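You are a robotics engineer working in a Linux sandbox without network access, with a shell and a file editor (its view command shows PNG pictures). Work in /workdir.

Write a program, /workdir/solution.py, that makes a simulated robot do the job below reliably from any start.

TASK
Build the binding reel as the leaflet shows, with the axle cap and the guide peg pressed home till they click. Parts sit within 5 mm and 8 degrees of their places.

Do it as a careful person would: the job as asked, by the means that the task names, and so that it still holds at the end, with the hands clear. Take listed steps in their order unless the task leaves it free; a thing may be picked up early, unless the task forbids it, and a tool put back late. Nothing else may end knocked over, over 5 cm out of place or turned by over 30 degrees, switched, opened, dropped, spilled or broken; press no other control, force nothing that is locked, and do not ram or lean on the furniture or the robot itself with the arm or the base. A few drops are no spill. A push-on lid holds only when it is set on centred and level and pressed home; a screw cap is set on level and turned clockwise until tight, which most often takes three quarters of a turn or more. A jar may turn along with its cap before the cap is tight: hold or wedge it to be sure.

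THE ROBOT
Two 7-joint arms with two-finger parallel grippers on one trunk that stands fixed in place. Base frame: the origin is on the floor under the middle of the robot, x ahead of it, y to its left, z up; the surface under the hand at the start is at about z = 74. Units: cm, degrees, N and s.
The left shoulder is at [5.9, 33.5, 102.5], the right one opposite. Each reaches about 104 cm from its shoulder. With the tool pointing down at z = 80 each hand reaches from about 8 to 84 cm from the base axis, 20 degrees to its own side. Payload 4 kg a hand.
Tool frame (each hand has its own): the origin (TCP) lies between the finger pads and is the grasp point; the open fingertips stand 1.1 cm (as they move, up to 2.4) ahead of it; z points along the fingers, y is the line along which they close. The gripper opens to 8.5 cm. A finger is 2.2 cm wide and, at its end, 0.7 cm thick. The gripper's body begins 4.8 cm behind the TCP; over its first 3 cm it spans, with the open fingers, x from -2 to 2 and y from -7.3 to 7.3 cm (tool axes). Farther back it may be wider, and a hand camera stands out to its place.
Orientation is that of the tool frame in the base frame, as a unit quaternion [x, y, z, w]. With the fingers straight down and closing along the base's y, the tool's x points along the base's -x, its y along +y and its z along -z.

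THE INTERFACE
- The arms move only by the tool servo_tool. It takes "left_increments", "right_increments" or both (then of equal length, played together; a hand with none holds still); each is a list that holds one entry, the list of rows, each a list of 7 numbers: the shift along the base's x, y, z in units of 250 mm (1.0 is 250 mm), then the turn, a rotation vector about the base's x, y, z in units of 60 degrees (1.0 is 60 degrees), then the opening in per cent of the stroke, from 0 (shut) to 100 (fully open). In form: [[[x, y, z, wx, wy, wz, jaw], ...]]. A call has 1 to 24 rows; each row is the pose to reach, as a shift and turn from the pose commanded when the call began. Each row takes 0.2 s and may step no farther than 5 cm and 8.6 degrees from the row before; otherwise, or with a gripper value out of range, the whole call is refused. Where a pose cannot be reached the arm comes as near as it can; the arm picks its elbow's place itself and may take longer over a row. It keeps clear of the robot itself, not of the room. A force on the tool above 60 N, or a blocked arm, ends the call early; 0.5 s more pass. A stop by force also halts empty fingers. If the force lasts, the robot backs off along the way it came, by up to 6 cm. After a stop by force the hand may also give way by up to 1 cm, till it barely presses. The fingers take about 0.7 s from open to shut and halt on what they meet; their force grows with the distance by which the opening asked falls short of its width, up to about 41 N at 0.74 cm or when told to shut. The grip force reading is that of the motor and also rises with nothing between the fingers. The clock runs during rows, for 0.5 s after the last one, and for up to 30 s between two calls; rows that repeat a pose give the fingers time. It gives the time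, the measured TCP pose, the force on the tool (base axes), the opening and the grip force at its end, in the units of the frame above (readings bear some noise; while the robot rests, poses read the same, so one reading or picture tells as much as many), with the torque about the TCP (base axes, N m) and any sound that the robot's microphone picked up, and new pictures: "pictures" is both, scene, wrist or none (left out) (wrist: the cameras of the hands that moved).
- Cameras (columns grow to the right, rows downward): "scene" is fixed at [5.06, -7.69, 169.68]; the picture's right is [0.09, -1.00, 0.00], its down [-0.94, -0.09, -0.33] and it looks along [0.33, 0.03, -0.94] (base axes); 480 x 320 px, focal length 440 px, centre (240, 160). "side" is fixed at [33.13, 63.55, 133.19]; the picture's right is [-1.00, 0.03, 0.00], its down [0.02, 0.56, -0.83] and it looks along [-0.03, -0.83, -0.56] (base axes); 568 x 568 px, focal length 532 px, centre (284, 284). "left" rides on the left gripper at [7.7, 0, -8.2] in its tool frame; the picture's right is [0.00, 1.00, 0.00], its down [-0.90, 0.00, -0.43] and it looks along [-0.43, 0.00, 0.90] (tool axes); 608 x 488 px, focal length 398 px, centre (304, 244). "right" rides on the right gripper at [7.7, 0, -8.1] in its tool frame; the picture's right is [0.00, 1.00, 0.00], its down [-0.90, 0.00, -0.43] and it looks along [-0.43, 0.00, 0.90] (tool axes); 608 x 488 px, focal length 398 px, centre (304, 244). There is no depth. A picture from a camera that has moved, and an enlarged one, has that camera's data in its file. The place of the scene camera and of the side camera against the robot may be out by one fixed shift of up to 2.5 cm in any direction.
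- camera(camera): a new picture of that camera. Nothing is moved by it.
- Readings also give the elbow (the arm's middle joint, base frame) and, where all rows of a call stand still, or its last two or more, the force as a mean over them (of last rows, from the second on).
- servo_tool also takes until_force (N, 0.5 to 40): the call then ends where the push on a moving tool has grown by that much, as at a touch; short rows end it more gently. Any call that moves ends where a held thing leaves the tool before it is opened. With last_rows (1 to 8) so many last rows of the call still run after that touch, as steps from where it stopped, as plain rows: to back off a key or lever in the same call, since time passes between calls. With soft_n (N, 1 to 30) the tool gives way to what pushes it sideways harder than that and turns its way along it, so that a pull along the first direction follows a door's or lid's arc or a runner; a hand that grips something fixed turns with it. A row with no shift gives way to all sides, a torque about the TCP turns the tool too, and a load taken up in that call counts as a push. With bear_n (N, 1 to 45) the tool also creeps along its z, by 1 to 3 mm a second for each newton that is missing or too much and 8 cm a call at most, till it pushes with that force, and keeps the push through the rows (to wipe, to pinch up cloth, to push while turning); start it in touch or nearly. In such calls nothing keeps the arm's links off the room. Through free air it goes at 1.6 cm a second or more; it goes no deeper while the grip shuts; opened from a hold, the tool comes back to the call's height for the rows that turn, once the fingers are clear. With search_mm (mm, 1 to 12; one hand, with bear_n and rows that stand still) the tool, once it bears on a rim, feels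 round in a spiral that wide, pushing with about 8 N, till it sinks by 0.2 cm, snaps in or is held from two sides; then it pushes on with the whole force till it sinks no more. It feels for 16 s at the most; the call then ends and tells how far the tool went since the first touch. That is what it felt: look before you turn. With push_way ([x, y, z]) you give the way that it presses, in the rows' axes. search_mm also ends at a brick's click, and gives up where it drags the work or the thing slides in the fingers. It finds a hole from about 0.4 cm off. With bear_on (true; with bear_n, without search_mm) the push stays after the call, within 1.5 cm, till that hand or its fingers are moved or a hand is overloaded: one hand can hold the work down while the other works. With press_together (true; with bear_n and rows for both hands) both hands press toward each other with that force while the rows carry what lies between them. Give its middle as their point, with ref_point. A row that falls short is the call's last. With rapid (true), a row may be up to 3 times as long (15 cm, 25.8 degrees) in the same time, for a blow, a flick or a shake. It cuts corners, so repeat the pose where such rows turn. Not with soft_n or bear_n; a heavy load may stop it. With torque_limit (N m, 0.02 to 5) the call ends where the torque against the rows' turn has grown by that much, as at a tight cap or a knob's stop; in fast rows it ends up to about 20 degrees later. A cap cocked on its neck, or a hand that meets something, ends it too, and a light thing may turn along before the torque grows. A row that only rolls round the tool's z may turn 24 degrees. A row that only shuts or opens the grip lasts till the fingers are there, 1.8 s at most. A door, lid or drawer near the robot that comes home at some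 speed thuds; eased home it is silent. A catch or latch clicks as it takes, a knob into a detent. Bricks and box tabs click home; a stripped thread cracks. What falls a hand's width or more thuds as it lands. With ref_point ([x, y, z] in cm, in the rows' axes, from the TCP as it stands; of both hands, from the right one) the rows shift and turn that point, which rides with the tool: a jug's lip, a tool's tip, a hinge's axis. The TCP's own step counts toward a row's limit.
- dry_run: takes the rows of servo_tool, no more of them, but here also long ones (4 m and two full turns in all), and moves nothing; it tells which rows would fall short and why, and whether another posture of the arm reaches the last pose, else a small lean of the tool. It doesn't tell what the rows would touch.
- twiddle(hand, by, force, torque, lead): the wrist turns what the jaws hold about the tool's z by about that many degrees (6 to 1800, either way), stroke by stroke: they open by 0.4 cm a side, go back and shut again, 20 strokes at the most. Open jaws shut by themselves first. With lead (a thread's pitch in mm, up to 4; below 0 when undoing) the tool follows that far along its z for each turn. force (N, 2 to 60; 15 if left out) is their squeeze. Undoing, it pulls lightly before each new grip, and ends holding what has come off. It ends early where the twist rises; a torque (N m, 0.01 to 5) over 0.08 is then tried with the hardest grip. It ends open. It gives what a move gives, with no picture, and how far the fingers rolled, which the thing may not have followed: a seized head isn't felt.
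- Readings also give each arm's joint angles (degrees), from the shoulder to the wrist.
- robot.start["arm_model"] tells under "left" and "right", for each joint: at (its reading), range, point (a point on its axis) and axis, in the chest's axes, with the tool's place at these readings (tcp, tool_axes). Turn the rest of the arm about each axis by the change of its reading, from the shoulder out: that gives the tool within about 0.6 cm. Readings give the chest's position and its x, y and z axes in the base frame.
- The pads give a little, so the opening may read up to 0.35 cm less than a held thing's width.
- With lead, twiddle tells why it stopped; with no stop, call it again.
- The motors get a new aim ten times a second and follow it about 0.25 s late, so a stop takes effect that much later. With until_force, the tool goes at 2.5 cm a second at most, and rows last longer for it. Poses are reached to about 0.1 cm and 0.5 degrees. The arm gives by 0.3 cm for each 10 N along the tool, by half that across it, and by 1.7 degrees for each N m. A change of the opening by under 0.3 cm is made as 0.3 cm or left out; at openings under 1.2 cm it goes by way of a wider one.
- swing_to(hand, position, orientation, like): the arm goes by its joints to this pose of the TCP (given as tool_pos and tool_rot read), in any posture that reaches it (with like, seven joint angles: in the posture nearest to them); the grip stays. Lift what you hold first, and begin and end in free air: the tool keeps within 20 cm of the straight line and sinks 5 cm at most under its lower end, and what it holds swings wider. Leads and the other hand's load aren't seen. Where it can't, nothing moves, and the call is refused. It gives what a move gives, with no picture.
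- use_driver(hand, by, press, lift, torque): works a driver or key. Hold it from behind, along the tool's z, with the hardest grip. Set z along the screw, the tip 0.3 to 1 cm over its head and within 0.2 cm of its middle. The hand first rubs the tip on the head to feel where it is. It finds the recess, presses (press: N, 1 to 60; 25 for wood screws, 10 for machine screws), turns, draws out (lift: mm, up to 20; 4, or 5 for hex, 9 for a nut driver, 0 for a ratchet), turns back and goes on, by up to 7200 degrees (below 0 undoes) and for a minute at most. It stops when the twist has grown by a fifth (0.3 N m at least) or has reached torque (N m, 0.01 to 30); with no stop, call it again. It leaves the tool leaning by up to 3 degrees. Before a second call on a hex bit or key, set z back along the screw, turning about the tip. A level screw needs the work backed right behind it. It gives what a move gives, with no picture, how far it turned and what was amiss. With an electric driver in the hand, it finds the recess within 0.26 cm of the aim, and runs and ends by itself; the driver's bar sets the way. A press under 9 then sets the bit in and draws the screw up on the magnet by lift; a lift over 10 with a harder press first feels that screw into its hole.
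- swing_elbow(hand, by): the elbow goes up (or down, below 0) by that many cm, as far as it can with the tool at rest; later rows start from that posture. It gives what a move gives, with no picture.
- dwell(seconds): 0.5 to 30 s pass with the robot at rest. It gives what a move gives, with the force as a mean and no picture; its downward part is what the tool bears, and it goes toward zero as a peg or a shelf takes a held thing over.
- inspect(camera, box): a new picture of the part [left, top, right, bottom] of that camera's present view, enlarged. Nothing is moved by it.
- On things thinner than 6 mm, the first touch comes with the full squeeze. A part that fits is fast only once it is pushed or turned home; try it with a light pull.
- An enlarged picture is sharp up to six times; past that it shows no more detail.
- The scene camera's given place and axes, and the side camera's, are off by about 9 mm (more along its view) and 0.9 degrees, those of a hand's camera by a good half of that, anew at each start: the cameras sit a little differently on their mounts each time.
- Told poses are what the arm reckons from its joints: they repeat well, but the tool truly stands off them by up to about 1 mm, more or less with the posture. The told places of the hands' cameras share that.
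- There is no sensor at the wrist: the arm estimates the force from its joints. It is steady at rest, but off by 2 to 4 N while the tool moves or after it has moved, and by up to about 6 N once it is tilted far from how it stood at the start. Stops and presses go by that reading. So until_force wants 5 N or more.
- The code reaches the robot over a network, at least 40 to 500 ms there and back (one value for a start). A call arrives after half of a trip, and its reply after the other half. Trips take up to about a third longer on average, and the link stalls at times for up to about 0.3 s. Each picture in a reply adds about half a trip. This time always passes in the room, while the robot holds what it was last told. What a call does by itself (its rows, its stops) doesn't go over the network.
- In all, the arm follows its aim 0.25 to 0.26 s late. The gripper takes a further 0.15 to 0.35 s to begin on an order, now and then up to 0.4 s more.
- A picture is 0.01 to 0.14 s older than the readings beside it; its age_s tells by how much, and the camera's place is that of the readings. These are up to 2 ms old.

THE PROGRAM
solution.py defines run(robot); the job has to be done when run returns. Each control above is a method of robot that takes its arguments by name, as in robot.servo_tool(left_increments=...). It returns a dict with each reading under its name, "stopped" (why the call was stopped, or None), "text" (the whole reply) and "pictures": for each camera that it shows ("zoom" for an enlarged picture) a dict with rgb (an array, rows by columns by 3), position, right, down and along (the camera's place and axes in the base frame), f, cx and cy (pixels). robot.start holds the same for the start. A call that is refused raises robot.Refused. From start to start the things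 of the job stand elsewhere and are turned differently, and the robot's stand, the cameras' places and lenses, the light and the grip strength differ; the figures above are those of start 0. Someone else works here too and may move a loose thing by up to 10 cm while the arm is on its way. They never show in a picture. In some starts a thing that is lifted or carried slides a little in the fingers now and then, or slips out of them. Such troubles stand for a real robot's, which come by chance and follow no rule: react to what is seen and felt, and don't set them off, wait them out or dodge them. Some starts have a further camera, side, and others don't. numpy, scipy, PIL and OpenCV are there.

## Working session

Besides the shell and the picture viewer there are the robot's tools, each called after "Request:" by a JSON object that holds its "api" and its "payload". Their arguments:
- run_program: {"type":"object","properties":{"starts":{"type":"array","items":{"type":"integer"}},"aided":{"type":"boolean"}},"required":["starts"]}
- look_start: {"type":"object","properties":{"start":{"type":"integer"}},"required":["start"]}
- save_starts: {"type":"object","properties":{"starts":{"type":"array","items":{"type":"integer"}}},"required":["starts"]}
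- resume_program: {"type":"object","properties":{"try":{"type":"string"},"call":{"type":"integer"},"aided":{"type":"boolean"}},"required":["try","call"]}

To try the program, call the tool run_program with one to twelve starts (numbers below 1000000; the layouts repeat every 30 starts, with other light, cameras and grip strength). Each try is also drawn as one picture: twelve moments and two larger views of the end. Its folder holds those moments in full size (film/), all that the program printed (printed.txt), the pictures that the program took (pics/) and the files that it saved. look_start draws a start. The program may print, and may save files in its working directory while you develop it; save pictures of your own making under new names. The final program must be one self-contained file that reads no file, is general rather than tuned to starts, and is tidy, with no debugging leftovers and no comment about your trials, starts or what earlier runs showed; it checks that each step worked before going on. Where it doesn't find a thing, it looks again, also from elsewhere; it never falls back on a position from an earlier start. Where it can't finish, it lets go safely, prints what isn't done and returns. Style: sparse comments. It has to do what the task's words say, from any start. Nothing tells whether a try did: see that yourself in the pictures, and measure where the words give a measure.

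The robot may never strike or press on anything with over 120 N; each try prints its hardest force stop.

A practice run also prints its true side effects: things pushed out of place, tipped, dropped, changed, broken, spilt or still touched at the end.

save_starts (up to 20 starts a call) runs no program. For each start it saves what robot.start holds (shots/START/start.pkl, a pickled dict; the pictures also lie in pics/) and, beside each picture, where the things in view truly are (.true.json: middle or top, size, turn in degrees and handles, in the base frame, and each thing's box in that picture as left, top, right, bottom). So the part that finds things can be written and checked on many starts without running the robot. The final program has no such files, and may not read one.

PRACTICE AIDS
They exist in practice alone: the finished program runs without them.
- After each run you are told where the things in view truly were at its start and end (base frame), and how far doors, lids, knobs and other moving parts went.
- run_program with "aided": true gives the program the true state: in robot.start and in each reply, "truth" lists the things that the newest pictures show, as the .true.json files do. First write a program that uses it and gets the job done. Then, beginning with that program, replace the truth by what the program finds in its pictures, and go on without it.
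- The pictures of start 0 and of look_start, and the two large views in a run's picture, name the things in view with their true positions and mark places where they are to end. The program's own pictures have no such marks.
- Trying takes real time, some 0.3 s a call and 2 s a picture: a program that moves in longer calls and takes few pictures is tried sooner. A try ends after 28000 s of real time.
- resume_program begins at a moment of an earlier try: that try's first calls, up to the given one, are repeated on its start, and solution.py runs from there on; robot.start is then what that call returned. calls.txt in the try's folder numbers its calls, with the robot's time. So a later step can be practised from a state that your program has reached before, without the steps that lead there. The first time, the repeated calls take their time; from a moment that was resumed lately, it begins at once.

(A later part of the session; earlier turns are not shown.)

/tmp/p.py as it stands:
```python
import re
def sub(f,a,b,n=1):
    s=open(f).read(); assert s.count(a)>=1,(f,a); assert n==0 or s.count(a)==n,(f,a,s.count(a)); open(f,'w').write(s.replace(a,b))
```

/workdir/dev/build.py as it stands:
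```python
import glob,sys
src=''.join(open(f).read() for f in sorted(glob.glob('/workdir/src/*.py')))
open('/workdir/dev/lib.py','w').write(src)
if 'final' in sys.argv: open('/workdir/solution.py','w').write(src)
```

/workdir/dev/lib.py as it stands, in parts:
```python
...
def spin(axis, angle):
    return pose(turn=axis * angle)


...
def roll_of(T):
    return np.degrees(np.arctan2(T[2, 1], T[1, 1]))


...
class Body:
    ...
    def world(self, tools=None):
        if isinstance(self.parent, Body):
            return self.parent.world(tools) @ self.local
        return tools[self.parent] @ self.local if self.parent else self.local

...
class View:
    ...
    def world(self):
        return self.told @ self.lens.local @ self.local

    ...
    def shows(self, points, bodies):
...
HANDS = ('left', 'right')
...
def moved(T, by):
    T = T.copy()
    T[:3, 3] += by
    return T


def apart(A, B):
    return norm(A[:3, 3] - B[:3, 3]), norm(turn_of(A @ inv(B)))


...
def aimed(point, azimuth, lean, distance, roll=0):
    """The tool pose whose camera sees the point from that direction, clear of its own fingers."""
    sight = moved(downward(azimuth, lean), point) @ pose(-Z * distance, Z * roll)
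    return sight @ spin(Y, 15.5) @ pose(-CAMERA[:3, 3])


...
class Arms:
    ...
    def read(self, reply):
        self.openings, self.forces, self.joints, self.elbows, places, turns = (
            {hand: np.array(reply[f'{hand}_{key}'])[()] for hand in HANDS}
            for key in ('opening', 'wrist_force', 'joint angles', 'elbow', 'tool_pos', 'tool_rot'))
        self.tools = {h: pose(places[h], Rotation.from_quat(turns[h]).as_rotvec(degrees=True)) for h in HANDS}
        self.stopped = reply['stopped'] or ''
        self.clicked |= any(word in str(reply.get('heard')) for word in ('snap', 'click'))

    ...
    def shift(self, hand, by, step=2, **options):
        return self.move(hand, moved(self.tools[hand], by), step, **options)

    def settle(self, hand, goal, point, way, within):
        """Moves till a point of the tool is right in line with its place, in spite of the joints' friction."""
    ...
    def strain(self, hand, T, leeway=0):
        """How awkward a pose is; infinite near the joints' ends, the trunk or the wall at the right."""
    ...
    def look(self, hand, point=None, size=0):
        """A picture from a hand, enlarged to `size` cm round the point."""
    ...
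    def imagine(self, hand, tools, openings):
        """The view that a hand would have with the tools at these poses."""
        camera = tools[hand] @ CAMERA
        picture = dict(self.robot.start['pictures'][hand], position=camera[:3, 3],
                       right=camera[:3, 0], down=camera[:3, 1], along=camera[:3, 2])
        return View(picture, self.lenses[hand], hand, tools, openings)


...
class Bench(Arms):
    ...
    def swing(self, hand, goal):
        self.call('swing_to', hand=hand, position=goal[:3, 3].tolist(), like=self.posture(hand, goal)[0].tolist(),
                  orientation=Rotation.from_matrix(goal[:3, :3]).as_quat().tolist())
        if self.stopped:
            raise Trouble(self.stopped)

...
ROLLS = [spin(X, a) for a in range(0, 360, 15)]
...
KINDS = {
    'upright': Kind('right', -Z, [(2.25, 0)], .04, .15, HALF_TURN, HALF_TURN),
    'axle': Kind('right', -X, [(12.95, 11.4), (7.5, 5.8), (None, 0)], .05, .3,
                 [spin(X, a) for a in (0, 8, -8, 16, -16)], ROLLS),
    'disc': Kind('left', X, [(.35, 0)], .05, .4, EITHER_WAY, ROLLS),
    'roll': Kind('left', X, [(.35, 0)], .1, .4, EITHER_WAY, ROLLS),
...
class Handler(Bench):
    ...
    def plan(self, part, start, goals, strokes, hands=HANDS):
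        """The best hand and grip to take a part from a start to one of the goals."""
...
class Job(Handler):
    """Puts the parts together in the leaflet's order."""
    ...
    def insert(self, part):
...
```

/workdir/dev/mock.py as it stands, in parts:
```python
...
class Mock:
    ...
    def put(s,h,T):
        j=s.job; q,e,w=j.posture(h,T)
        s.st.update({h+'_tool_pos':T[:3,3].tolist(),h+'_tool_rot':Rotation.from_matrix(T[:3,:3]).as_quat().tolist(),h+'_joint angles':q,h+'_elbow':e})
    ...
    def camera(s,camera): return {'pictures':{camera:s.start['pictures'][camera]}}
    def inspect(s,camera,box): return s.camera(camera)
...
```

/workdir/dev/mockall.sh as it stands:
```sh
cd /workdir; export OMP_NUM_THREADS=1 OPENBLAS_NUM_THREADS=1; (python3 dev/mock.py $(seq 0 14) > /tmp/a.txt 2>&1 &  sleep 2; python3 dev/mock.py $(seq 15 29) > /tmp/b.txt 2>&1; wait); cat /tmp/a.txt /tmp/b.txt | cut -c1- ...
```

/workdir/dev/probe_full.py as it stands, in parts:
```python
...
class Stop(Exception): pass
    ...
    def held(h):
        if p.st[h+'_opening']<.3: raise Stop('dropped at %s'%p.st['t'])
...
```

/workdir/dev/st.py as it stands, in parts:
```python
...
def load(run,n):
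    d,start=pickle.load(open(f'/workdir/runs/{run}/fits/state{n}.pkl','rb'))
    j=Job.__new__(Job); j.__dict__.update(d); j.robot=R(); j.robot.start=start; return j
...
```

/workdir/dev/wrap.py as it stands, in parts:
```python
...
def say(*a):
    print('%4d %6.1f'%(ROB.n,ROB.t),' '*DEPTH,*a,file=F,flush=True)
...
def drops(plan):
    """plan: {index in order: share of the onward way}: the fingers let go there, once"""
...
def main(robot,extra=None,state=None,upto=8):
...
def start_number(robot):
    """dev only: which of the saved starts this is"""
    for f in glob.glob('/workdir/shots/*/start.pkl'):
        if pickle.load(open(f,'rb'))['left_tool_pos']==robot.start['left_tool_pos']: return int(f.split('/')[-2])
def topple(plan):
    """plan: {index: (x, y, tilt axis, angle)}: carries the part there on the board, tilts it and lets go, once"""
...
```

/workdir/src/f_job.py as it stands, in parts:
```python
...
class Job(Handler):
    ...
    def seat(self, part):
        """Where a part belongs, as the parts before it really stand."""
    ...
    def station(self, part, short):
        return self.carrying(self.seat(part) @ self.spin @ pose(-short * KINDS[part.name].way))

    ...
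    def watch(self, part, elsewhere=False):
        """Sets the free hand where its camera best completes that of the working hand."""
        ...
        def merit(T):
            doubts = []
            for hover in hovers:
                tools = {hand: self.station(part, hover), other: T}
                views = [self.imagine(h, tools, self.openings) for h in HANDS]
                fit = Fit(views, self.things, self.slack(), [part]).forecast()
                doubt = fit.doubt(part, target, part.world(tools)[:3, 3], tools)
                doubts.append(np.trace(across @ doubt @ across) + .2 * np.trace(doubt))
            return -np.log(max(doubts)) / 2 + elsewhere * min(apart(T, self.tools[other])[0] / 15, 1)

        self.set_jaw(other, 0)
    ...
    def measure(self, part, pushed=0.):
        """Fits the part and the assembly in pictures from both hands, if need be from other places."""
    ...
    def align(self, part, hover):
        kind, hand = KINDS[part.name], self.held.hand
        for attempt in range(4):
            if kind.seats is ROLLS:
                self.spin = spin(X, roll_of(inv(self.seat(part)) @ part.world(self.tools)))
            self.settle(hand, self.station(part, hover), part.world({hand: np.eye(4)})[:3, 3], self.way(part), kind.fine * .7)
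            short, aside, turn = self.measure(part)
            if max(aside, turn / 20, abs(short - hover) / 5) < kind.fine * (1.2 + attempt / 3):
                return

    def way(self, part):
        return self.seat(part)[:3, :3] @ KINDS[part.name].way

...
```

View /tmp/m.png

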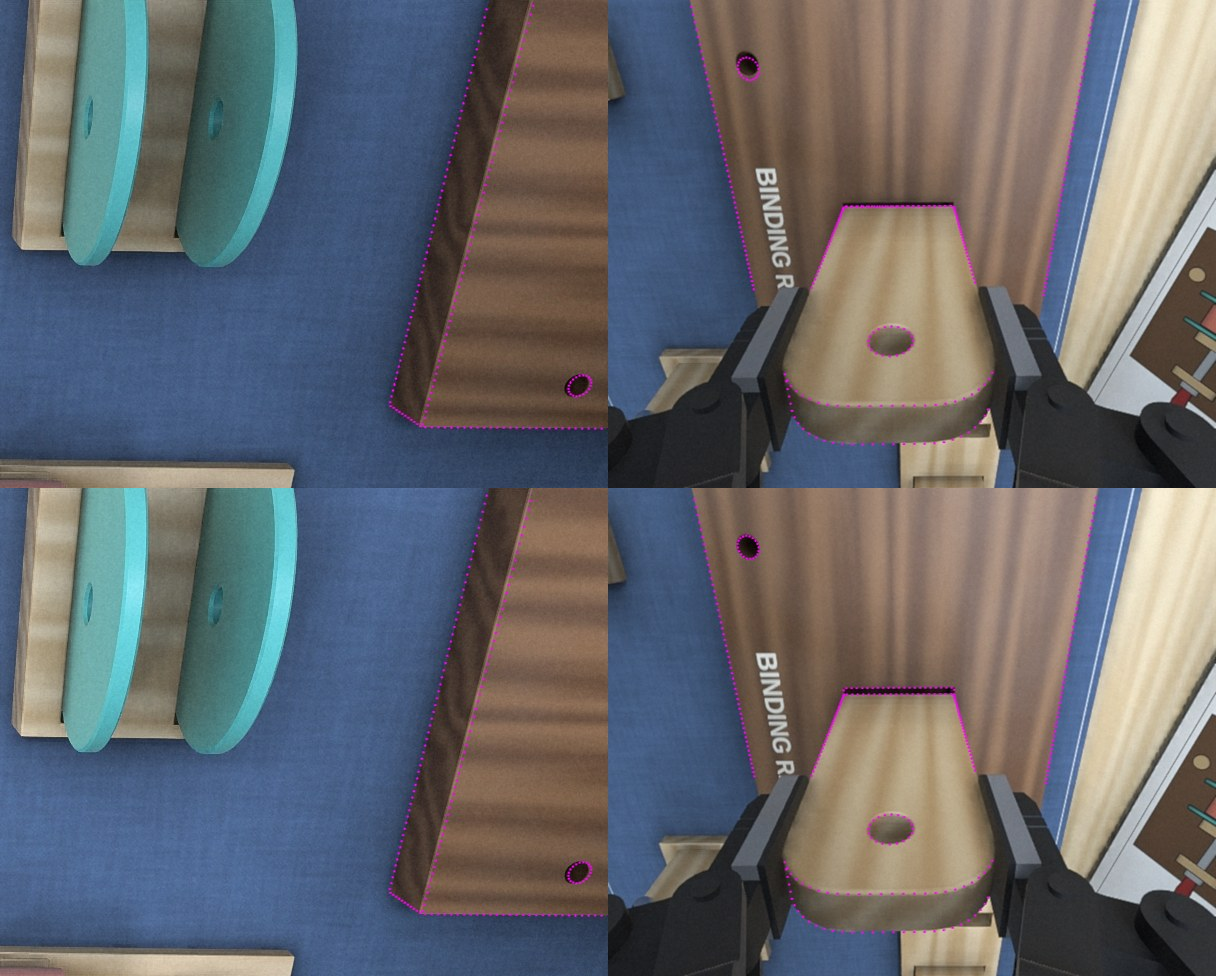

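```bash
cd /workdir; python3 - <<'E'
exec(open('/tmp/p.py').read())
f='src/f_job.py'
sub(f,'''                views = [self.imagine(h, tools, self.openings) for h in HANDS]
''','''                views = [self.imagine(h, tools, self.openings) for h in (hand, other)]
''')
sub(f,'''            return -np.log(max(doubts)) / 2 + elsewhere * min(apart(T, self.tools[other])[0] / 15, 1)
''','''            seen = views[1].shows(put(part.world(tools), part.shape.skin[::8]), []).mean()
            return .6 * seen - np.log(max(doubts)) / 2 + elsewhere * min(apart(T, self.tools[other])[0] / 15, 1)
''')
sub(f,'''        kind, hand = KINDS[part.name], self.held.hand
        for attempt in range(4):
            if kind.seats is ROLLS:
                self.spin = spin(X, roll_of(inv(self.seat(part)) @ part.world(self.tools)))
            self.settle(hand, self.station(part, hover), part.world({hand: np.eye(4)})[:3, 3], self.way(part), kind.fine * .7)
            short, aside, turn = self.measure(part)
            if max(aside, turn / 20, abs(short - hover) / 5) < kind.fine * (1.2 + attempt / 3):
                return
''','''        """Lines the held part up with its seat; where the pictures keep disagreeing, looks from elsewhere."""
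        kind, hand = KINDS[part.name], self.held.hand
        for attempt in range(6):
            if attempt == 3:
                self.watch(part, elsewhere=True)
                self.measure(part)
            if kind.seats is ROLLS:
                self.spin = spin(X, roll_of(inv(self.seat(part)) @ part.world(self.tools)))
            tip = part.world({hand: np.eye(4)})[:3, 3]
            self.settle(hand, self.station(part, hover), tip, self.way(part), kind.fine * .7)
            short, aside, turn = self.measure(part)
            if max(aside, turn / 20, abs(short - hover) / 5) < kind.fine * (1.2 + attempt / 3):
                return
''')
E
python3 dev/build.py; bash dev/mockall.sh | sort | uniq -c; sed -n 1,80p dev/mock.py
```

```text
      1       1 base plan(left c0.0 w4.2)
      1       1 base plan(right c0.0 w4.2)
      1      30 axle plan(right c0.0 w2.1)
      1      30 cap plan(left c0.5 w2.4)
      1      30 peg plan(left c0.0 w1.8)
      1      30 roll plan(left c0.0 w5.5)
      1      60 disc plan(left c0.0 w0.6)
      1      60 upright plan(right c0.0 w5.0)
      1 /tmp/mock0.txt:8 /tmp/mock1.txt:8 /tmp/mock2.txt:8 /tmp/mock3.txt:8 /tmp/mock4.txt:8 /tmp/mock5.txt:8 /tmp/mock6.txt:8 /tmp/mock7.txt:8 /tmp/mock8.txt:8 /tmp/mock9.txt:8 
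     30 The reel is built.
"""kinematic mock with perfect vision, for testing the planners"""
import sys,pickle,subprocess,time,json,glob,traceback,os
subprocess.run([sys.executable,'/workdir/dev/build.py'])
sys.path.insert(0,'/workdir/dev')
import lib, wrap
from lib import *
HOLD={k:v[0][:2] for k,v in PACKING.items()}
def truth(s):
    T={}
    for f in glob.glob(f'/workdir/shots/{s}/pics/*.true.json'):
        d=json.load(open(f)); d=d if isinstance(d,list) else d.get('things',d)
        for x in d: T[x['name']]=x
    return T
class Mock:
    class Refused(Exception): pass
    def __init__(s,n):
        s.start=pickle.load(open(f'/workdir/shots/{n}/start.pkl','rb')); s.st=dict(s.start); s.T=truth(n); s.job=None; s.width={}
    def put(s,h,T):
        j=s.job; q,e,w=j.posture(h,T)
        s.st.update({h+'_tool_pos':T[:3,3].tolist(),h+'_tool_rot':Rotation.from_matrix(T[:3,:3]).as_quat().tolist(),h+'_joint angles':q,h+'_elbow':e})
    def servo_tool(s,**k):
        for h in HANDS:
            if h+'_increments' in k:
                rows=np.array(k[h+'_increments'][0]); assert len(rows)<=24
                P=[pose()]+[pose(r[:3]*25,r[3:6]*60) for r in rows]
                for a,b in zip(P,P[1:]): d=apart(a,b); assert d[0]<=5 and d[1]<=8.6,d
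                r=rows[-1]; now=s.job.tools[h]; T=pose(turn=r[3:6]*60)@now; T[:3,3]=now[:3,3]+r[:3]*25; s.put(h,T)
                s.st[h+'_opening']=max(r[6]*.085,s.width.get(h,0)); s.st['t']+=.2*len(rows)+.5
        s.st['heard']='snap' if sys._getframe(4).f_code.co_name=='snap' or sys._getframe(5).f_code.co_name=='snap' else None
        return dict(s.st)
    def swing_to(s,hand,position,orientation,like):
        s.put(hand,pose(position,Rotation.from_quat(orientation).as_rotvec(degrees=True))); return dict(s.st)
    def dry_run(s,**k): return {'text':'ok'}
    def swing_elbow(s,**k): return dict(s.st)
    dwell=swing_elbow
    def camera(s,camera): return {'pictures':{camera:s.start['pictures'][camera]}}
    def inspect(s,camera,box): return s.camera(camera)
def install():
    def frun(self,*a,**k):
        self.quality={b:1. for b in self.shown}; self.extent={b:99. for b in self.shown}; self.score=1; return self
    Fit.run=frun
    def fb(self,views):
        T=M.T; d=np.array(T['upright holder']['centre'])-T['disc holder']['centre']; yaw=np.degrees(np.arctan2(d[1],d[0]))
        o=np.mean([np.array(T[k]['centre'])-put(spin(Z,yaw),[*v,0]) for k,v in HOLD.items() if k in T],0); o[2]=74.8
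        self.board.local=pose(o,Z*yaw); x=T['reel base']; self.base.rest_on(self.board,pose((*x['centre'][:2],74.8),Z*x['yaw'])); return True
    Job.find_board=fb; Job.hunt_stand=lambda *a:True; Job.face_base=lambda *a:None
    t0=Job.take
    def take(self,part,plan):
        M.width[plan.hand]=plan.grip.width
        try: t0(self,part,plan)
        except Trouble: M.width[plan.hand]=0; raise
    Job.take=take
    d0=Job.draw_back
    def db(self,hand,grip): M.width[hand]=0; d0(self,hand,grip)
    Job.draw_back=db
    s0=Job.snap
    def snap(self,part,hand,gap=0):
        s0(self,part,hand,gap); self.clicked=True
        if self.held: self.move(self.held.hand,self.station(part,0))
    Job.snap=snap
    i0=Job.__init__
    def init(self,robot): M.job=self; i0(self,robot)
    Job.__init__=init
    wrap.overlay=lambda fit: np.zeros((2,2,3),np.uint8); cv2.imwrite=lambda *a:0
    install.said=wrap.say
    wrap.say=lambda *a: None if str(a[0]).startswith('fit#') else install.said(*a)
    wrap.patch()
def play(n,tag=''):
    global M
    M=Mock(n); wrap.F=open(f'/tmp/mock{n}{tag}.txt','w'); wrap.ROB=wrap.Log(M); t=time.time()
    try: lib.run(wrap.ROB)
    except Exception: print(traceback.format_exc()[-900:])
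    print(n,'board',M.job.board.local[:2,3].round(),'done',len(M.job.done),'t %.0f'%M.st['t'],'real %.0f'%(time.time()-t),flush=True)
if __name__=='__main__':
    install()
    for n in sys.argv[1:]: play(int(n))
```

```bash
cd /workdir; cat >> dev/wrap.py <<'E'
def shoved(plan):
    """plan: {index: (what, dx, dy, yaw)}: the believed place of the part's holder or of the base goes wrong, once"""
    def extra(w):
        fe=Job.fetch
        def fetch(self,part):
            k=self.order.index(part)
            if k in plan:
                what,dx,dy,yaw=plan.pop(k); b=self.base if what=='base' else part.parent
                b.local=moved(b.local@spin(Z,yaw),(dx,dy,0)); say('INJECT shove',b.name)
            fe(self,part)
        Job.fetch=fetch
    return extra
def both(*extras):
    return lambda w:[e(w) for e in extras]
E
cat > solution.py <<'E'
import sys; sys.path.insert(0,'/workdir/dev')
import wrap
from wrap import *
P={1:shoved({0:('h',-3,-5,15),3:('h',5,-3,-20),7:('h',8,0,30)}),
   2:shoved({2:('h',-7,2,10),4:('h',4,3,-15),6:('base',3,-4,10)}),
   3:shoved({0:('base',-4,-3,10),2:('base',4,2,-8),3:('base',-1.5,1,4),7:('base',-5,0,5)}),
   4:topple({6:(-10.6,2,X,0,0),7:(3,-4.5,X,0,0)}),
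   5:topple({4:(-13,3,X,0,0),5:(-12,-1,Y,20,0)}),
   7:drops({0:.5,2:.6,3:.8,6:1,7:.9})}
def run(robot): wrap.main(robot,P[start_number(robot)])
E
python3 dev/build.py
```

```text
(no output)
```

Request:
{"api": "run_program", "payload": {"starts": [1,2,3,4,5,7], "aided": true}}

```text
start 1: the program ran to its end; ended at 617 s after 499 calls; force stops 0; side effects: none; picture: runs/036_start1/film.png
truly, at the start (base frame, cm): reel base middle [50.4, 9.6, 76.1], turned -91.0 degrees; reel upright middle [53.7, -8.6, 80.8], turned -91.0 degrees; reel upright middle [53.6, -14.2, 80.8], turned -91.0 degrees; crank axle middle [37.6, -9.8, 79.0], turned -89.0 degrees; reel disc middle [54.1, 33.6, 79.6], turned 2.0 degrees; reel disc middle [54.1, 29.6, 79.6], turned 2.0 degrees; coral binding roll middle [38.2, 34.7, 78.3], turned 63.0 degrees; axle cap middle [38.1, 26.7, 76.8], turned 168.0 degrees; guide peg middle [35.9, 14.8, 79.0], turned -91.0 degrees; axle rest middle [37.7, -8.3, 78.0], turned -91.0 degrees; disc holder middle [54.1, 31.6, 76.1], turned -91.0 degrees; roll rest middle [38.1, 30.7, 75.3], turned -91.0 degrees; upright holder middle [53.6, -11.4, 75.6], turned -91.0 degrees; blue project board middle [45.4, 10.7, 74.4], turned -91.0 degrees; peg holder middle [35.9, 14.8, 75.8], turned -91.0 degrees; binding reel leaflet middle [77.6, -3.0, 87.3], turned -91.0 degrees
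truly, at the end (base frame, cm): reel base middle [50.4, 9.6, 76.1], turned -91.0 degrees; reel upright middle [50.4, 7.6, 81.0], turned -91.0 degrees; reel upright middle [50.3, 2.2, 81.0], turned -91.0 degrees; crank axle middle [50.4, 5.9, 82.7], turned 82.0 degrees; reel disc middle [50.4, 12.3, 84.5], turned 5.0 degrees; reel disc middle [50.4, 8.5, 84.5], turned 146.0 degrees; coral binding roll middle [50.4, 10.4, 84.5], turned 179.0 degrees; axle cap middle [50.5, 13.9, 84.5], turned 164.0 degrees; guide peg middle [44.7, 14.2, 79.6], turned -76.0 degrees; disc holder middle [54.1, 31.6, 76.1], turned -91.0 degrees; upright holder middle [53.6, -11.4, 75.6], turned -91.0 degrees; axle rest middle [37.7, -8.3, 78.0], turned -91.0 degrees; roll rest middle [38.1, 30.7, 75.3], turned -91.0 degrees; binding reel leaflet middle [77.6, -3.0, 87.3], turned -91.0 degrees; peg holder middle [35.9, 14.8, 75.8], turned -91.0 degrees; blue project board middle [45.4, 10.7, 74.4], turned -91.0 degrees
Trying again: the upright is not where it was
Trying again: the disc is not where it was
Trying again: the peg is not where it was
The reel is built.
calls 499 t 617 real 1103 cpu 80 done 8

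start 2: the program ran to its end; ended at 790 s after 588 calls; force stops 0; side effects: none; picture: runs/036_start2/film.png
truly, at the start (base frame, cm): reel base middle [51.1, 0.7, 76.1], turned -89.0 degrees; reel upright middle [54.9, -17.5, 80.8], turned -89.0 degrees; reel upright middle [54.9, -23.1, 80.8], turned -89.0 degrees; crank axle middle [38.9, -19.0, 79.0], turned -88.0 degrees; reel disc middle [54.3, 24.7, 79.6], turned 3.0 degrees; reel disc middle [54.3, 20.7, 79.6], turned 3.0 degrees; coral binding roll middle [38.3, 25.5, 78.3], turned 65.0 degrees; axle cap middle [38.4, 17.5, 76.8], turned 170.0 degrees; guide peg middle [36.5, 5.5, 79.0], turned -89.0 degrees; disc holder middle [54.3, 22.7, 76.1], turned -89.0 degrees; roll rest middle [38.3, 21.5, 75.3], turned -89.0 degrees; axle rest middle [38.9, -17.5, 78.0], turned -89.0 degrees; upright holder middle [54.9, -20.3, 75.6], turned -89.0 degrees; blue project board middle [46.1, 1.6, 74.4], turned -89.0 degrees; peg holder middle [36.5, 5.5, 75.8], turned -89.0 degrees
truly, at the end (base frame, cm): reel base middle [51.1, 0.6, 76.1], turned -90.0 degrees; reel upright middle [51.1, -1.4, 81.0], turned -90.0 degrees; reel upright middle [51.1, -6.8, 81.0], turned -90.0 degrees; crank axle middle [51.0, -3.0, 82.7], turned 4.0 degrees; reel disc middle [51.1, 3.3, 84.5], turned 178.0 degrees; reel disc middle [51.1, -0.5, 84.5], turned 179.0 degrees; coral binding roll middle [51.1, 1.4, 84.5], turned 179.0 degrees; axle cap middle [51.1, 4.9, 84.5], turned 176.0 degrees; guide peg middle [45.3, 5.1, 79.6], turned -90.0 degrees; disc holder middle [54.3, 22.8, 76.1], turned -89.0 degrees; upright holder middle [54.9, -19.9, 75.6], turned -90.0 degrees; axle rest middle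 [38.9, -17.5, 78.0], turned -89.0 degrees; roll rest middle [38.1, 21.5, 75.3], turned -89.0 degrees; peg holder middle [36.5, 5.5, 75.8], turned -89.0 degrees; blue project board middle [46.1, 1.6, 74.4], turned -89.0 degrees
Trying again: the upright slipped from the fingers
Trying again: the right hand fell short of its way. 
Trying again: the axle is not where it was
Trying again: the roll is not where it was
Trying again: the cap is not where it was
The reel is built.
calls 588 t 790 real 1429 cpu 96 done 8

start 3: the program ran to its end; ended at 667 s after 474 calls; force stops 0; side effects: none; picture: runs/036_start3/film.png
truly, at the start (base frame, cm): reel base middle [47.4, -2.8, 76.1], turned -92.0 degrees; reel upright middle [50.2, -21.2, 80.8], turned -92.0 degrees; reel upright middle [50.0, -26.8, 80.8], turned -92.0 degrees; crank axle middle [34.2, -21.9, 79.0], turned -91.0 degrees; reel disc middle [51.8, 21.0, 79.6], turned 0.0 degrees; reel disc middle [51.6, 17.0, 79.6], turned 0.0 degrees; coral binding roll middle [35.8, 22.6, 78.3], turned 62.0 degrees; axle cap middle [35.5, 14.6, 76.8], turned 167.0 degrees; guide peg middle [33.1, 2.7, 79.0], turned -92.0 degrees; upright holder middle [50.1, -24.0, 75.6], turned -92.0 degrees; disc holder middle [51.7, 19.0, 76.1], turned -92.0 degrees; axle rest middle [34.2, -20.4, 78.0], turned -92.0 degrees; roll rest middle [35.7, 18.6, 75.3], turned -92.0 degrees; binding reel leaflet middle [71.6, 10.5, 87.3], turned -90.0 degrees; blue project board middle [42.4, -1.6, 74.4], turned -92.0 degrees; peg holder middle [33.1, 2.7, 75.8], turned -92.0 degrees
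truly, at the end (base frame, cm): reel base middle [47.4, -2.8, 76.1], turned -92.0 degrees; reel upright middle [47.3, -4.9, 81.0], turned -92.0 degrees; reel upright middle [47.1, -10.2, 81.0], turned -92.0 degrees; crank axle middle [47.1, -6.4, 82.7], turned 5.0 degrees; reel disc middle [47.4, -0.2, 84.5], turned -1.0 degrees; reel disc middle [47.3, -4.0, 84.5], turned -179.0 degrees; coral binding roll middle [47.4, -2.1, 84.5], turned 176.0 degrees; axle cap middle [47.5, 1.6, 84.5], turned 56.0 degrees; guide peg middle [41.8, 1.8, 79.6], turned -76.0 degrees; disc holder middle [51.7, 19.0, 76.1], turned -92.0 degrees; upright holder middle [50.1, -24.0, 75.6], turned -92.0 degrees; roll rest middle [35.7, 18.6, 75.3], turned -92.0 degrees; axle rest middle [34.2, -20.3, 78.0], turned -92.0 degrees; binding reel leaflet middle [71.6, 10.5, 87.3], turned -90.0 degrees; peg holder middle [33.1, 2.7, 75.8], turned -92.0 degrees; blue project board middle [42.4, -1.6, 74.4], turned -92.0 degrees
Trying again: the base is not where it was
Trying again: the base is not where it was
Trying again: the base is not where it was
Trying again: the base is not where it was
The reel is built.
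calls 474 t 666 real 1381 cpu 73 done 8

start 4: the program ran to its end; ended at 680 s after 526 calls; force stops 0; side effects: none; picture: runs/036_start4/film.png
truly, at the start (base frame, cm): reel base middle [52.1, -0.7, 76.1], turned -92.0 degrees; reel upright middle [55.0, -19.0, 80.8], turned -92.0 degrees; reel upright middle [54.8, -24.6, 80.8], turned -92.0 degrees; crank axle middle [39.0, -19.8, 79.0], turned -91.0 degrees; reel disc middle [56.4, 23.2, 79.6], turned 1.0 degrees; reel disc middle [56.3, 19.2, 79.6], turned 0.0 degrees; coral binding roll middle [40.4, 24.7, 78.3], turned 62.0 degrees; axle cap middle [40.2, 16.7, 76.8], turned 167.0 degrees; guide peg middle [37.8, 4.8, 79.0], turned -92.0 degrees; upright holder middle [54.9, -21.8, 75.6], turned -92.0 degrees; axle rest middle [39.0, -18.3, 78.0], turned -92.0 degrees; disc holder middle [56.3, 21.2, 76.1], turned -92.0 degrees; roll rest middle [40.3, 20.7, 75.3], turned -92.0 degrees; blue project board middle [47.1, 0.5, 74.4], turned -92.0 degrees; peg holder middle [37.8, 4.8, 75.8], turned -92.0 degrees; binding reel leaflet middle [77.9, 10.7, 87.3], turned -85.0 degrees
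truly, at the end (base frame, cm): reel base middle [52.1, -0.7, 76.1], turned -92.0 degrees; reel upright middle [52.1, -2.7, 81.0], turned -92.0 degrees; reel upright middle [51.9, -8.2, 81.0], turned -92.0 degrees; crank axle middle [52.1, -4.4, 82.7], turned 173.0 degrees; reel disc middle [52.3, 2.0, 84.5], turned -2.0 degrees; reel disc middle [52.1, -1.8, 84.5], turned 176.0 degrees; coral binding roll middle [52.2, 0.1, 84.5], turned 177.0 degrees; axle cap middle [52.4, 3.6, 84.5], turned 177.0 degrees; guide peg middle [46.5, 3.9, 79.6], turned -84.0 degrees; upright holder middle [54.9, -21.8, 75.6], turned -92.0 degrees; disc holder middle [56.3, 21.2, 76.1], turned -92.0 degrees; axle rest middle [39.0, -18.3, 78.0], turned -92.0 degrees; roll rest middle [40.3, 20.7, 75.3], turned -92.0 degrees; binding reel leaflet middle [77.9, 10.7, 87.3], turned -85.0 degrees; peg holder middle [37.8, 4.8, 75.8], turned -92.0 degrees; blue project board middle [47.2, 0.5, 74.4], turned -92.0 degrees
Trying again: the cap slipped from the fingers
Trying again: the peg slipped from the fingers
The reel is built.
calls 526 t 680 real 1298 cpu 85 done 8

start 5: the program ran to its end; ended at 928 s after 632 calls; force stops 0; side effects: none; picture: runs/036_start5/film.png
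truly, at the start (base frame, cm): reel base middle [57.0, -2.8, 76.1], turned -92.0 degrees; reel upright middle [60.0, -21.1, 80.8], turned -92.0 degrees; reel upright middle [59.8, -26.7, 80.8], turned -92.0 degrees; crank axle middle [44.0, -22.0, 79.0], turned -90.0 degrees; reel disc middle [61.3, 21.0, 79.6], turned 1.0 degrees; reel disc middle [61.2, 17.0, 79.6], turned 1.0 degrees; coral binding roll middle [45.3, 22.5, 78.3], turned 62.0 degrees; axle cap middle [45.1, 14.5, 76.8], turned 167.0 degrees; guide peg middle [42.7, 2.6, 79.0], turned -92.0 degrees; axle rest middle [44.0, -20.5, 78.0], turned -92.0 degrees; upright holder middle [59.9, -23.9, 75.6], turned -92.0 degrees; roll rest middle [45.2, 18.5, 75.3], turned -92.0 degrees; disc holder middle [61.2, 19.0, 76.1], turned -92.0 degrees; blue project board middle [52.1, -1.7, 74.4], turned -92.0 degrees; peg holder middle [42.7, 2.6, 75.8], turned -92.0 degrees; binding reel leaflet middle [82.0, -3.9, 87.3], turned -89.0 degrees
truly, at the end (base frame, cm): reel base middle [57.1, -2.8, 76.1], turned -92.0 degrees; reel upright middle [57.1, -4.8, 81.0], turned -92.0 degrees; reel upright middle [56.8, -10.3, 81.0], turned -92.0 degrees; crank axle middle [57.0, -6.6, 82.7], turned 166.0 degrees; reel disc middle [57.3, 0.0, 84.5], turned 177.0 degrees; reel disc middle [57.1, -3.8, 84.5], turned 177.0 degrees; coral binding roll middle [57.2, -1.9, 84.5], turned 178.0 degrees; axle cap middle [57.3, 1.4, 84.5], turned -1.0 degrees; guide peg middle [51.5, 1.9, 79.6], turned -92.0 degrees; axle rest middle [44.0, -20.5, 78.0], turned -92.0 degrees; roll rest middle [45.2, 18.5, 75.3], turned -92.0 degrees; upright holder middle [59.9, -23.9, 75.6], turned -92.0 degrees; disc holder middle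 [61.2, 19.0, 76.1], turned -92.0 degrees; peg holder middle [42.7, 2.6, 75.8], turned -92.0 degrees; blue project board middle [52.1, -1.7, 74.4], turned -92.0 degrees
Trying again: the disc slipped from the fingers
Trying again: the roll slipped from the fingers
Trying again: the disc slipped from the fingers
Trying again: the disc was not gripped
Trying again: the disc was not gripped
The reel is built.
calls 632 t 928 real 1537 cpu 95 done 8

start 7: the program ran to its end; ended at 1199 s after 838 calls; force stops 0; side effects: none; picture: runs/036_start7/film.png
truly, at the start (base frame, cm): reel base middle [61.7, -6.2, 76.1], turned -87.0 degrees; reel upright middle [66.1, -24.2, 80.8], turned -87.0 degrees; reel upright middle [66.4, -29.8, 80.8], turned -87.0 degrees; crank axle middle [50.2, -26.4, 79.0], turned -86.0 degrees; reel disc middle [63.9, 17.9, 79.6], turned 6.0 degrees; reel disc middle [64.1, 13.9, 79.6], turned 5.0 degrees; coral binding roll middle [47.9, 18.1, 78.3], turned 67.0 degrees; axle cap middle [48.3, 10.1, 76.8], turned 172.0 degrees; guide peg middle [46.9, -2.0, 79.0], turned -87.0 degrees; axle rest middle [50.1, -24.9, 78.0], turned -87.0 degrees; roll rest middle [48.1, 14.1, 75.3], turned -87.0 degrees; upright holder middle [66.3, -27.0, 75.6], turned -87.0 degrees; peg holder middle [46.9, -2.0, 75.8], turned -87.0 degrees; blue project board middle [56.6, -5.5, 74.4], turned -87.0 degrees; disc holder middle [64.0, 15.9, 76.1], turned -87.0 degrees
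truly, at the end (base frame, cm): reel base middle [61.7, -6.2, 76.1], turned -87.0 degrees; reel upright middle [61.8, -8.2, 81.0], turned -87.0 degrees; reel upright middle [62.1, -13.6, 81.0], turned -87.0 degrees; crank axle middle [61.9, -10.0, 82.7], turned 32.0 degrees; reel disc middle [61.6, -3.5, 84.5], turned -177.0 degrees; reel disc middle [61.8, -7.3, 84.5], turned -178.0 degrees; coral binding roll middle [61.7, -5.4, 84.5], turned -177.0 degrees; axle cap middle [61.5, -2.0, 84.5], turned -179.0 degrees; guide peg middle [55.7, -2.0, 79.6], turned -129.0 degrees; axle rest middle [50.1, -24.9, 78.0], turned -87.0 degrees; roll rest middle [48.1, 14.1, 75.3], turned -87.0 degrees; disc holder middle [64.0, 15.9, 76.1], turned -87.0 degrees; upright holder middle [66.6, -27.0, 75.6], turned -85.0 degrees; peg holder middle [46.9, -2.0, 75.8], turned -87.0 degrees; blue project board middle [56.6, -5.5, 74.4], turned -87.0 degrees
Trying again: the upright slipped from the fingers
Trying again: the axle slipped from the fingers
Trying again: the axle is not to be found
Trying again: the disc slipped from the fingers
Trying again: the cap slipped from the fingers
Trying again: the peg slipped from the fingers
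Trying again: the peg is not to be found
The reel is built.
calls 838 t 1199 real 2039 cpu 145 done 8
```

View /workdir/runs/033_start55/film.png

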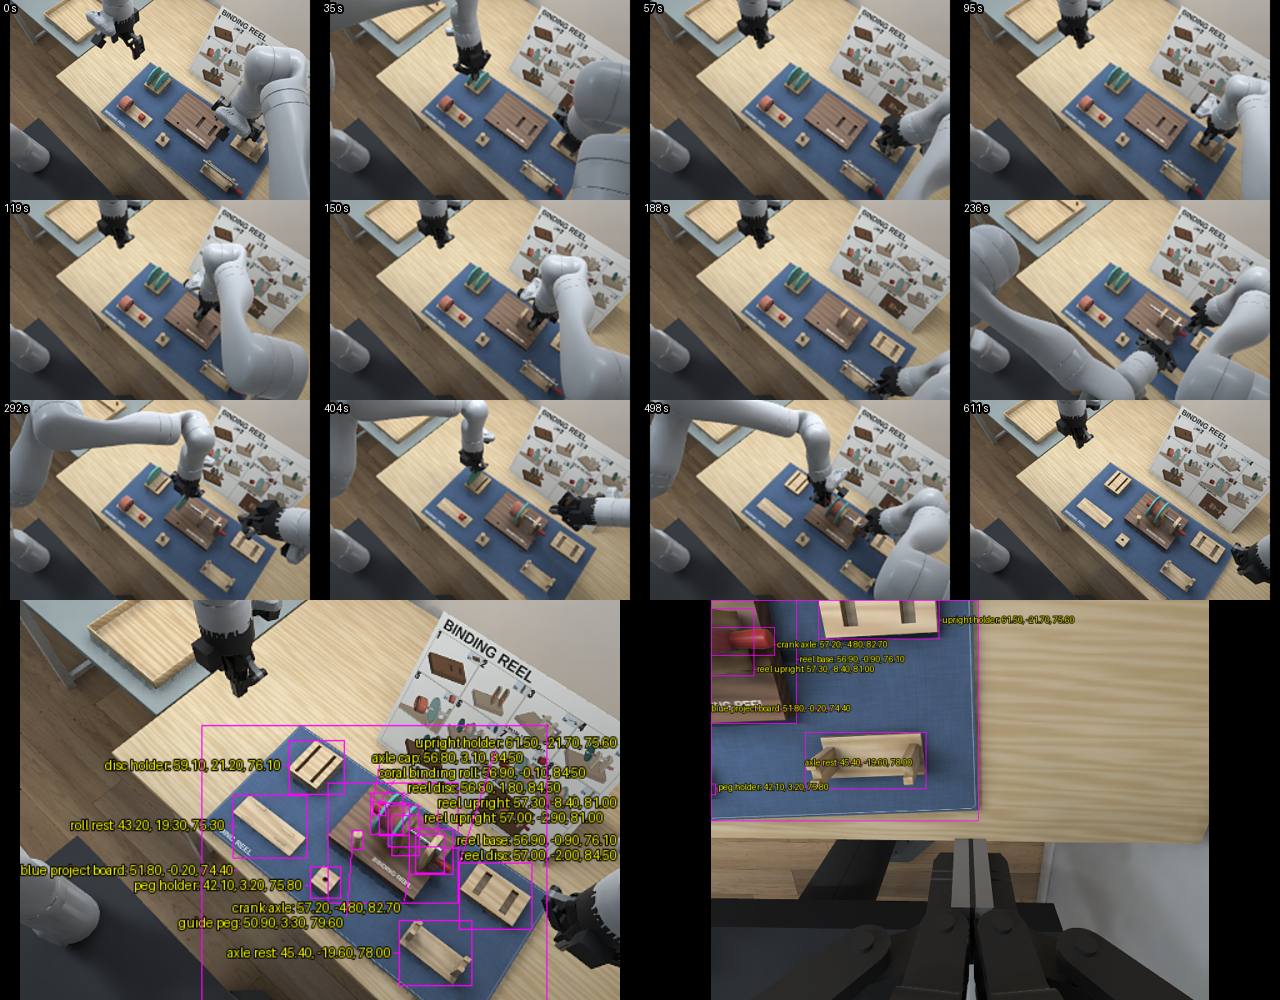

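```bash
cd /workdir; ls runs/033_start55/film; ls shots/0/pics; python3 -c "
import json;d=json.load(open('shots/0/pics/000_scene.true.json'));print(json.dumps(d)[:2500])"
```

```text
00_0s.png
01_35s.png
02_57s.png
03_95s.png
04_119s.png
05_150s.png
06_188s.png
07_236s.png
08_292s.png
09_404s.png
10_498s.png
11_611s.png
000_left.json
000_left.png
000_left.true.json
000_right.json
000_right.png
000_right.true.json
000_scene.json
000_scene.png
000_scene.true.json
000_side.json
000_side.png
000_side.true.json
{"time_s": 0.0, "things": [{"name": "reel base", "centre": [41.6, -2.7, 76.1], "size": [20.0, 15.0, 2.6], "yaw": -179.0, "tilt": 0, "foot_top_z": [74.8, 77.4], "box": [197, 104, 270, 193]}, {"name": "reel upright", "centre": [44.8, -25.1, 80.8], "size": [1.2, 5.0, 11.2], "yaw": -93.0, "tilt": 0, "foot_top_z": [75.2, 86.4], "box": [327, 119, 344, 155]}, {"name": "reel upright", "centre": [44.6, -30.7, 80.8], "size": [1.2, 5.0, 11.2], "yaw": -93.0, "tilt": 0, "foot_top_z": [75.2, 86.4], "box": [352, 123, 370, 159]}, {"name": "crank axle", "centre": [28.8, -25.7, 79.0], "size": [5.9, 2.1, 16.8], "yaw": -90.0, "tilt": 90, "foot_top_z": [76.1, 82.0], "box": [295, 199, 370, 221]}, {"name": "reel disc", "centre": [46.7, 17.1, 79.6], "size": [8.9, 8.9, 0.6], "yaw": 7.0, "tilt": 90, "foot_top_z": [75.2, 84.1], "box": [144, 93, 158, 132]}, {"name": "reel disc", "centre": [46.5, 13.1, 79.6], "size": [8.9, 8.9, 0.6], "yaw": 7.0, "tilt": 90, "foot_top_z": [75.2, 84.1], "box": [162, 95, 174, 134]}, {"name": "coral binding roll", "centre": [30.7, 18.8, 78.3], "size": [5.5, 5.5, 3.2], "yaw": 65.0, "tilt": 90, "foot_top_z": [75.6, 81.1], "box": [121, 165, 143, 193]}, {"name": "axle cap", "centre": [30.4, 10.8, 76.8], "size": [2.3, 2.3, 2.0], "yaw": 166.0, "tilt": 90, "foot_top_z": [75.6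, 77.9], "box": [163, 181, 174, 192]}, {"name": "guide peg", "centre": [27.9, -1.1, 79.0], "size": [1.8, 1.8, 7.2], "yaw": -93.0, "tilt": 0, "foot_top_z": [75.4, 82.6], "box": [215, 193, 223, 207]}, {"name": "disc holder", "centre": [46.6, 15.1, 76.1], "size": [7.5, 9.0, 2.6], "yaw": -93.0, "tilt": 0, "foot_top_z": [74.8, 77.4], "box": [142, 100, 182, 142]}, {"name": "roll rest", "centre": [30.6, 14.8, 75.3], "size": [15.0, 5.0, 1.1], "yaw": -93.0, "tilt": 0, "foot_top_z": [74.8, 75.8], "box": [117, 170, 187, 201]}, {"name": "upright holder", "centre": [44.7, -27.9, 75.6], "size": [11.0, 7.0, 1.6], "yaw": -93.0, "tilt": 0, "foot_top_z": [74.8, 76.4], "box": [317, 129, 367, 166]}, {"name": "binding reel leaflet", "centre": [68.1, 4.9, 87.3], "size": [42.0, 19.3, 26.5], "yaw": -87.0, "tilt": 0, "foot_top_z": [74.0, 100.5], "box": [126, 0, 311, 89]}, {"name": "axle rest", "centre": [28.8, -24.2, 78.0], "size": [11.5, 5.0, 6.4], "yaw": -93.0, "tilt": 0, "foot_top_z": [74.8, 81.2], "box": [296, 196, 354, 227]}, {"name": "blue project board", "centre": [37.2, -5.5, 74.4], "size": [62.0, 31.0, 0.8], "yaw": -93.0, "tilt": 0, "foot_top_z": [74.0, 74.8], "box": [97, 91, 381, 257]}, {"name": "peg holde
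```

```bash
cd /workdir; cat > solution.py <<'E'
import sys; sys.path.insert(0,'/workdir/dev')
from lib import *
def run(robot):
    j=Job(robot); j.jaws['right']=0
    j.swing('right',aimed((68,-3,79),180,50,30))
    r=robot.camera(camera='right'); cv2.imwrite('whole.png',r['pictures']['right']['rgb'][...,::-1])
E
ls runs/033_start56/pics | head -3; ls runs/033_start56/pics | wc -l; python3 - <<'E'
import json
d=json.load(open('/workdir/shots/2/pics/000_scene.true.json'))
for s in range(30):
    import glob
    for f in glob.glob(f'/workdir/shots/{s}/pics/*.true.json'):
        x=[t for t in json.load(open(f))['things'] if 'leaflet' in t['name']]
        if x: print(s,x[0]['centre'],x[0]['yaw'],end=' | '); break
E
```

```text
000_left.json
000_left.png
000_right.json
252
0 [68.1, 4.9, 87.3] -87.0 | 1 [77.6, -3.0, 87.3] -91.0 | 3 [71.6, 10.5, 87.3] -90.0 | 4 [77.9, 10.7, 87.3] -85.0 | 5 [82.0, -3.9, 87.3] -89.0 | 6 [82.7, -8.4, 87.3] -97.0 | 8 [72.7, -10.3, 87.3] -92.0 | 10 [70.3, 2.4, 87.3] -85.0 | 11 [70.8, 6.0, 87.3] -96.0 | 12 [83.3, 1.2, 87.3] -83.0 | 13 [74.5, -3.4, 87.3] -101.0 | 14 [78.9, -10.2, 87.3] -88.0 | 15 [74.9, 5.4, 87.3] -103.0 | 16 [78.5, -9.0, 87.3] -102.0 | 17 [72.6, 1.1, 87.3] -97.0 | 18 [81.2, 9.6, 87.3] -95.0 | 19 [73.5, 6.4, 87.3] -96.0 | 20 [84.0, -2.7, 87.3] -91.0 | 22 [87.4, -2.9, 87.3] -78.0 | 23 [73.1, 8.6, 87.3] -80.0 | 24 [78.9, -2.3, 87.3] -103.0 | 25 [83.0, -4.4, 87.3] -91.0 | 26 [88.2, -13.6, 87.3] -96.0 | 27 [72.2, -6.4, 87.3] -89.0 | 29 [76.0, 7.8, 87.3] -89.0 | 
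```

```bash
cd /workdir; cat > solution.py <<'E'
import sys,pickle; sys.path.insert(0,'/workdir/dev')
from lib import *
def run(robot):
    j=Job(robot); j.jaws['right']=0
    j.shift('right',Z*3)
    p=np.array([62.3,-10.5,78])
    T=min((aimed(p,183,lean,27,roll) for roll in (0,180,90,270) for lean in (45,38)),key=lambda T:j.strain('right',T)+(1-T[2,2])*0)
    print(j.strain('right',T))
    j.swing('right',T)
    r=robot.camera(camera='right'); cv2.imwrite('whole.png',r['pictures']['right']['rgb'][...,::-1])
    v=j.look('right',p,6); cv2.imwrite('near.png',v.rgb[...,::-1])
E
```

```text
(no output)
```

Request:
{"api": "run_program", "payload": {"starts": [0], "aided": true}}

```text
start 0: the program ran to its end; ended at 6 s after 4 calls; force stops 0; side effects: none; picture: runs/037_start0/film.png
truly, at the start (base frame, cm): reel base middle [41.6, -2.7, 76.1], turned -179.0 degrees; reel upright middle [44.8, -25.1, 80.8], turned -93.0 degrees; reel upright middle [44.6, -30.7, 80.8], turned -93.0 degrees; crank axle middle [28.8, -25.7, 79.0], turned -90.0 degrees; reel disc middle [46.7, 17.1, 79.6], turned 7.0 degrees; reel disc middle [46.5, 13.1, 79.6], turned 7.0 degrees; coral binding roll middle [30.7, 18.8, 78.3], turned 65.0 degrees; axle cap middle [30.4, 10.8, 76.8], turned 166.0 degrees; guide peg middle [27.9, -1.1, 79.0], turned -93.0 degrees; disc holder middle [46.6, 15.1, 76.1], turned -93.0 degrees; roll rest middle [30.6, 14.8, 75.3], turned -93.0 degrees; upright holder middle [44.7, -27.9, 75.6], turned -93.0 degrees; binding reel leaflet middle [68.1, 4.9, 87.3], turned -87.0 degrees; axle rest middle [28.8, -24.2, 78.0], turned -93.0 degrees; blue project board middle [37.2, -5.5, 74.4], turned -93.0 degrees; peg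 holder middle [27.9, -1.1, 75.8], turned -93.0 degrees
truly, at the end (base frame, cm): reel base middle [41.6, -2.7, 76.1], turned -179.0 degrees; reel upright middle [44.8, -25.1, 80.8], turned -93.0 degrees; reel upright middle [44.6, -30.7, 80.8], turned -93.0 degrees; crank axle middle [28.8, -25.7, 79.0], turned -90.0 degrees; reel disc middle [46.7, 17.1, 79.6], turned 7.0 degrees; reel disc middle [46.5, 13.1, 79.6], turned 7.0 degrees; coral binding roll middle [30.7, 18.8, 78.3], turned 65.0 degrees; axle cap middle [30.4, 10.8, 76.8], turned 166.0 degrees; guide peg middle [27.9, -1.1, 79.0], turned -93.0 degrees; binding reel leaflet middle [68.1, 4.9, 87.3], turned -87.0 degrees; blue project board middle [37.2, -5.5, 74.4], turned -93.0 degrees; upright holder middle [44.7, -27.9, 75.6], turned -93.0 degrees; disc holder middle [46.6, 15.1, 76.1], turned -93.0 degrees; peg holder middle [27.9, -1.1, 75.8], turned -93.0 degrees; axle rest middle [28.8, -24.2, 78.0], turned -93.0 degrees; roll rest middle [30.6, 14.8, 75.3], turned -93.0 degrees
0.9239778766639852
```

```bash
cd /workdir; python3 - <<'E'
import cv2,numpy as np
a=cv2.imread('runs/037_start0/whole.png'); b=cv2.imread('runs/037_start0/near.png'); print(a.shape,b.shape)
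cv2.imwrite('/tmp/m.png',np.hstack([a,cv2.resize(b,(608,488))]))
E
```

```text
(488, 608, 3) (488, 608, 3)
```

View /tmp/m.png

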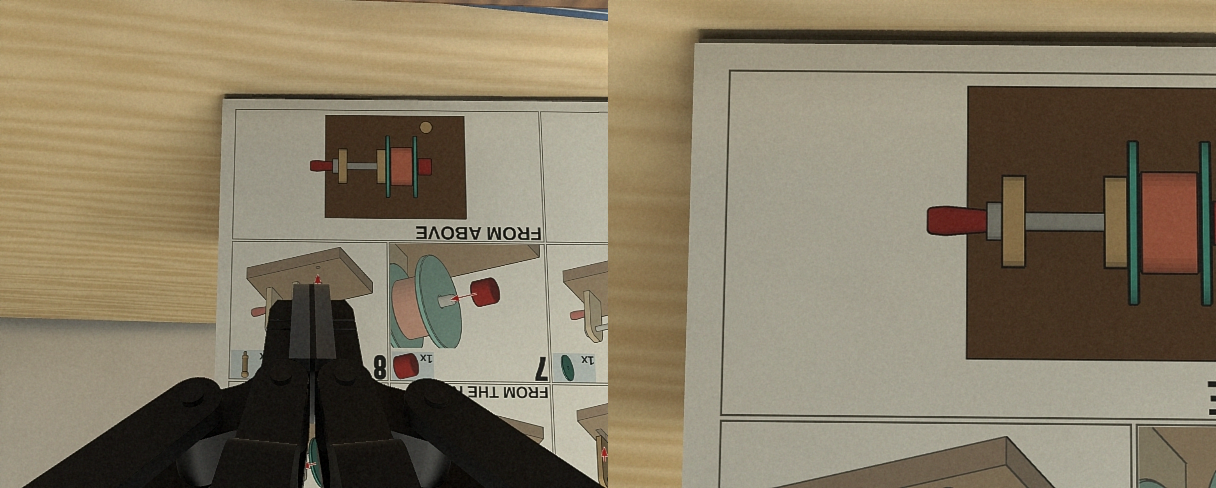

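```bash
cd /workdir; cat >> solution.py <<'E'
    cv2.imwrite('zoom.png',robot.inspect(camera='right',box=[302,100,472,236])['pictures']['zoom']['rgb'][...,::-1])
E
```

```text
(no output)
```

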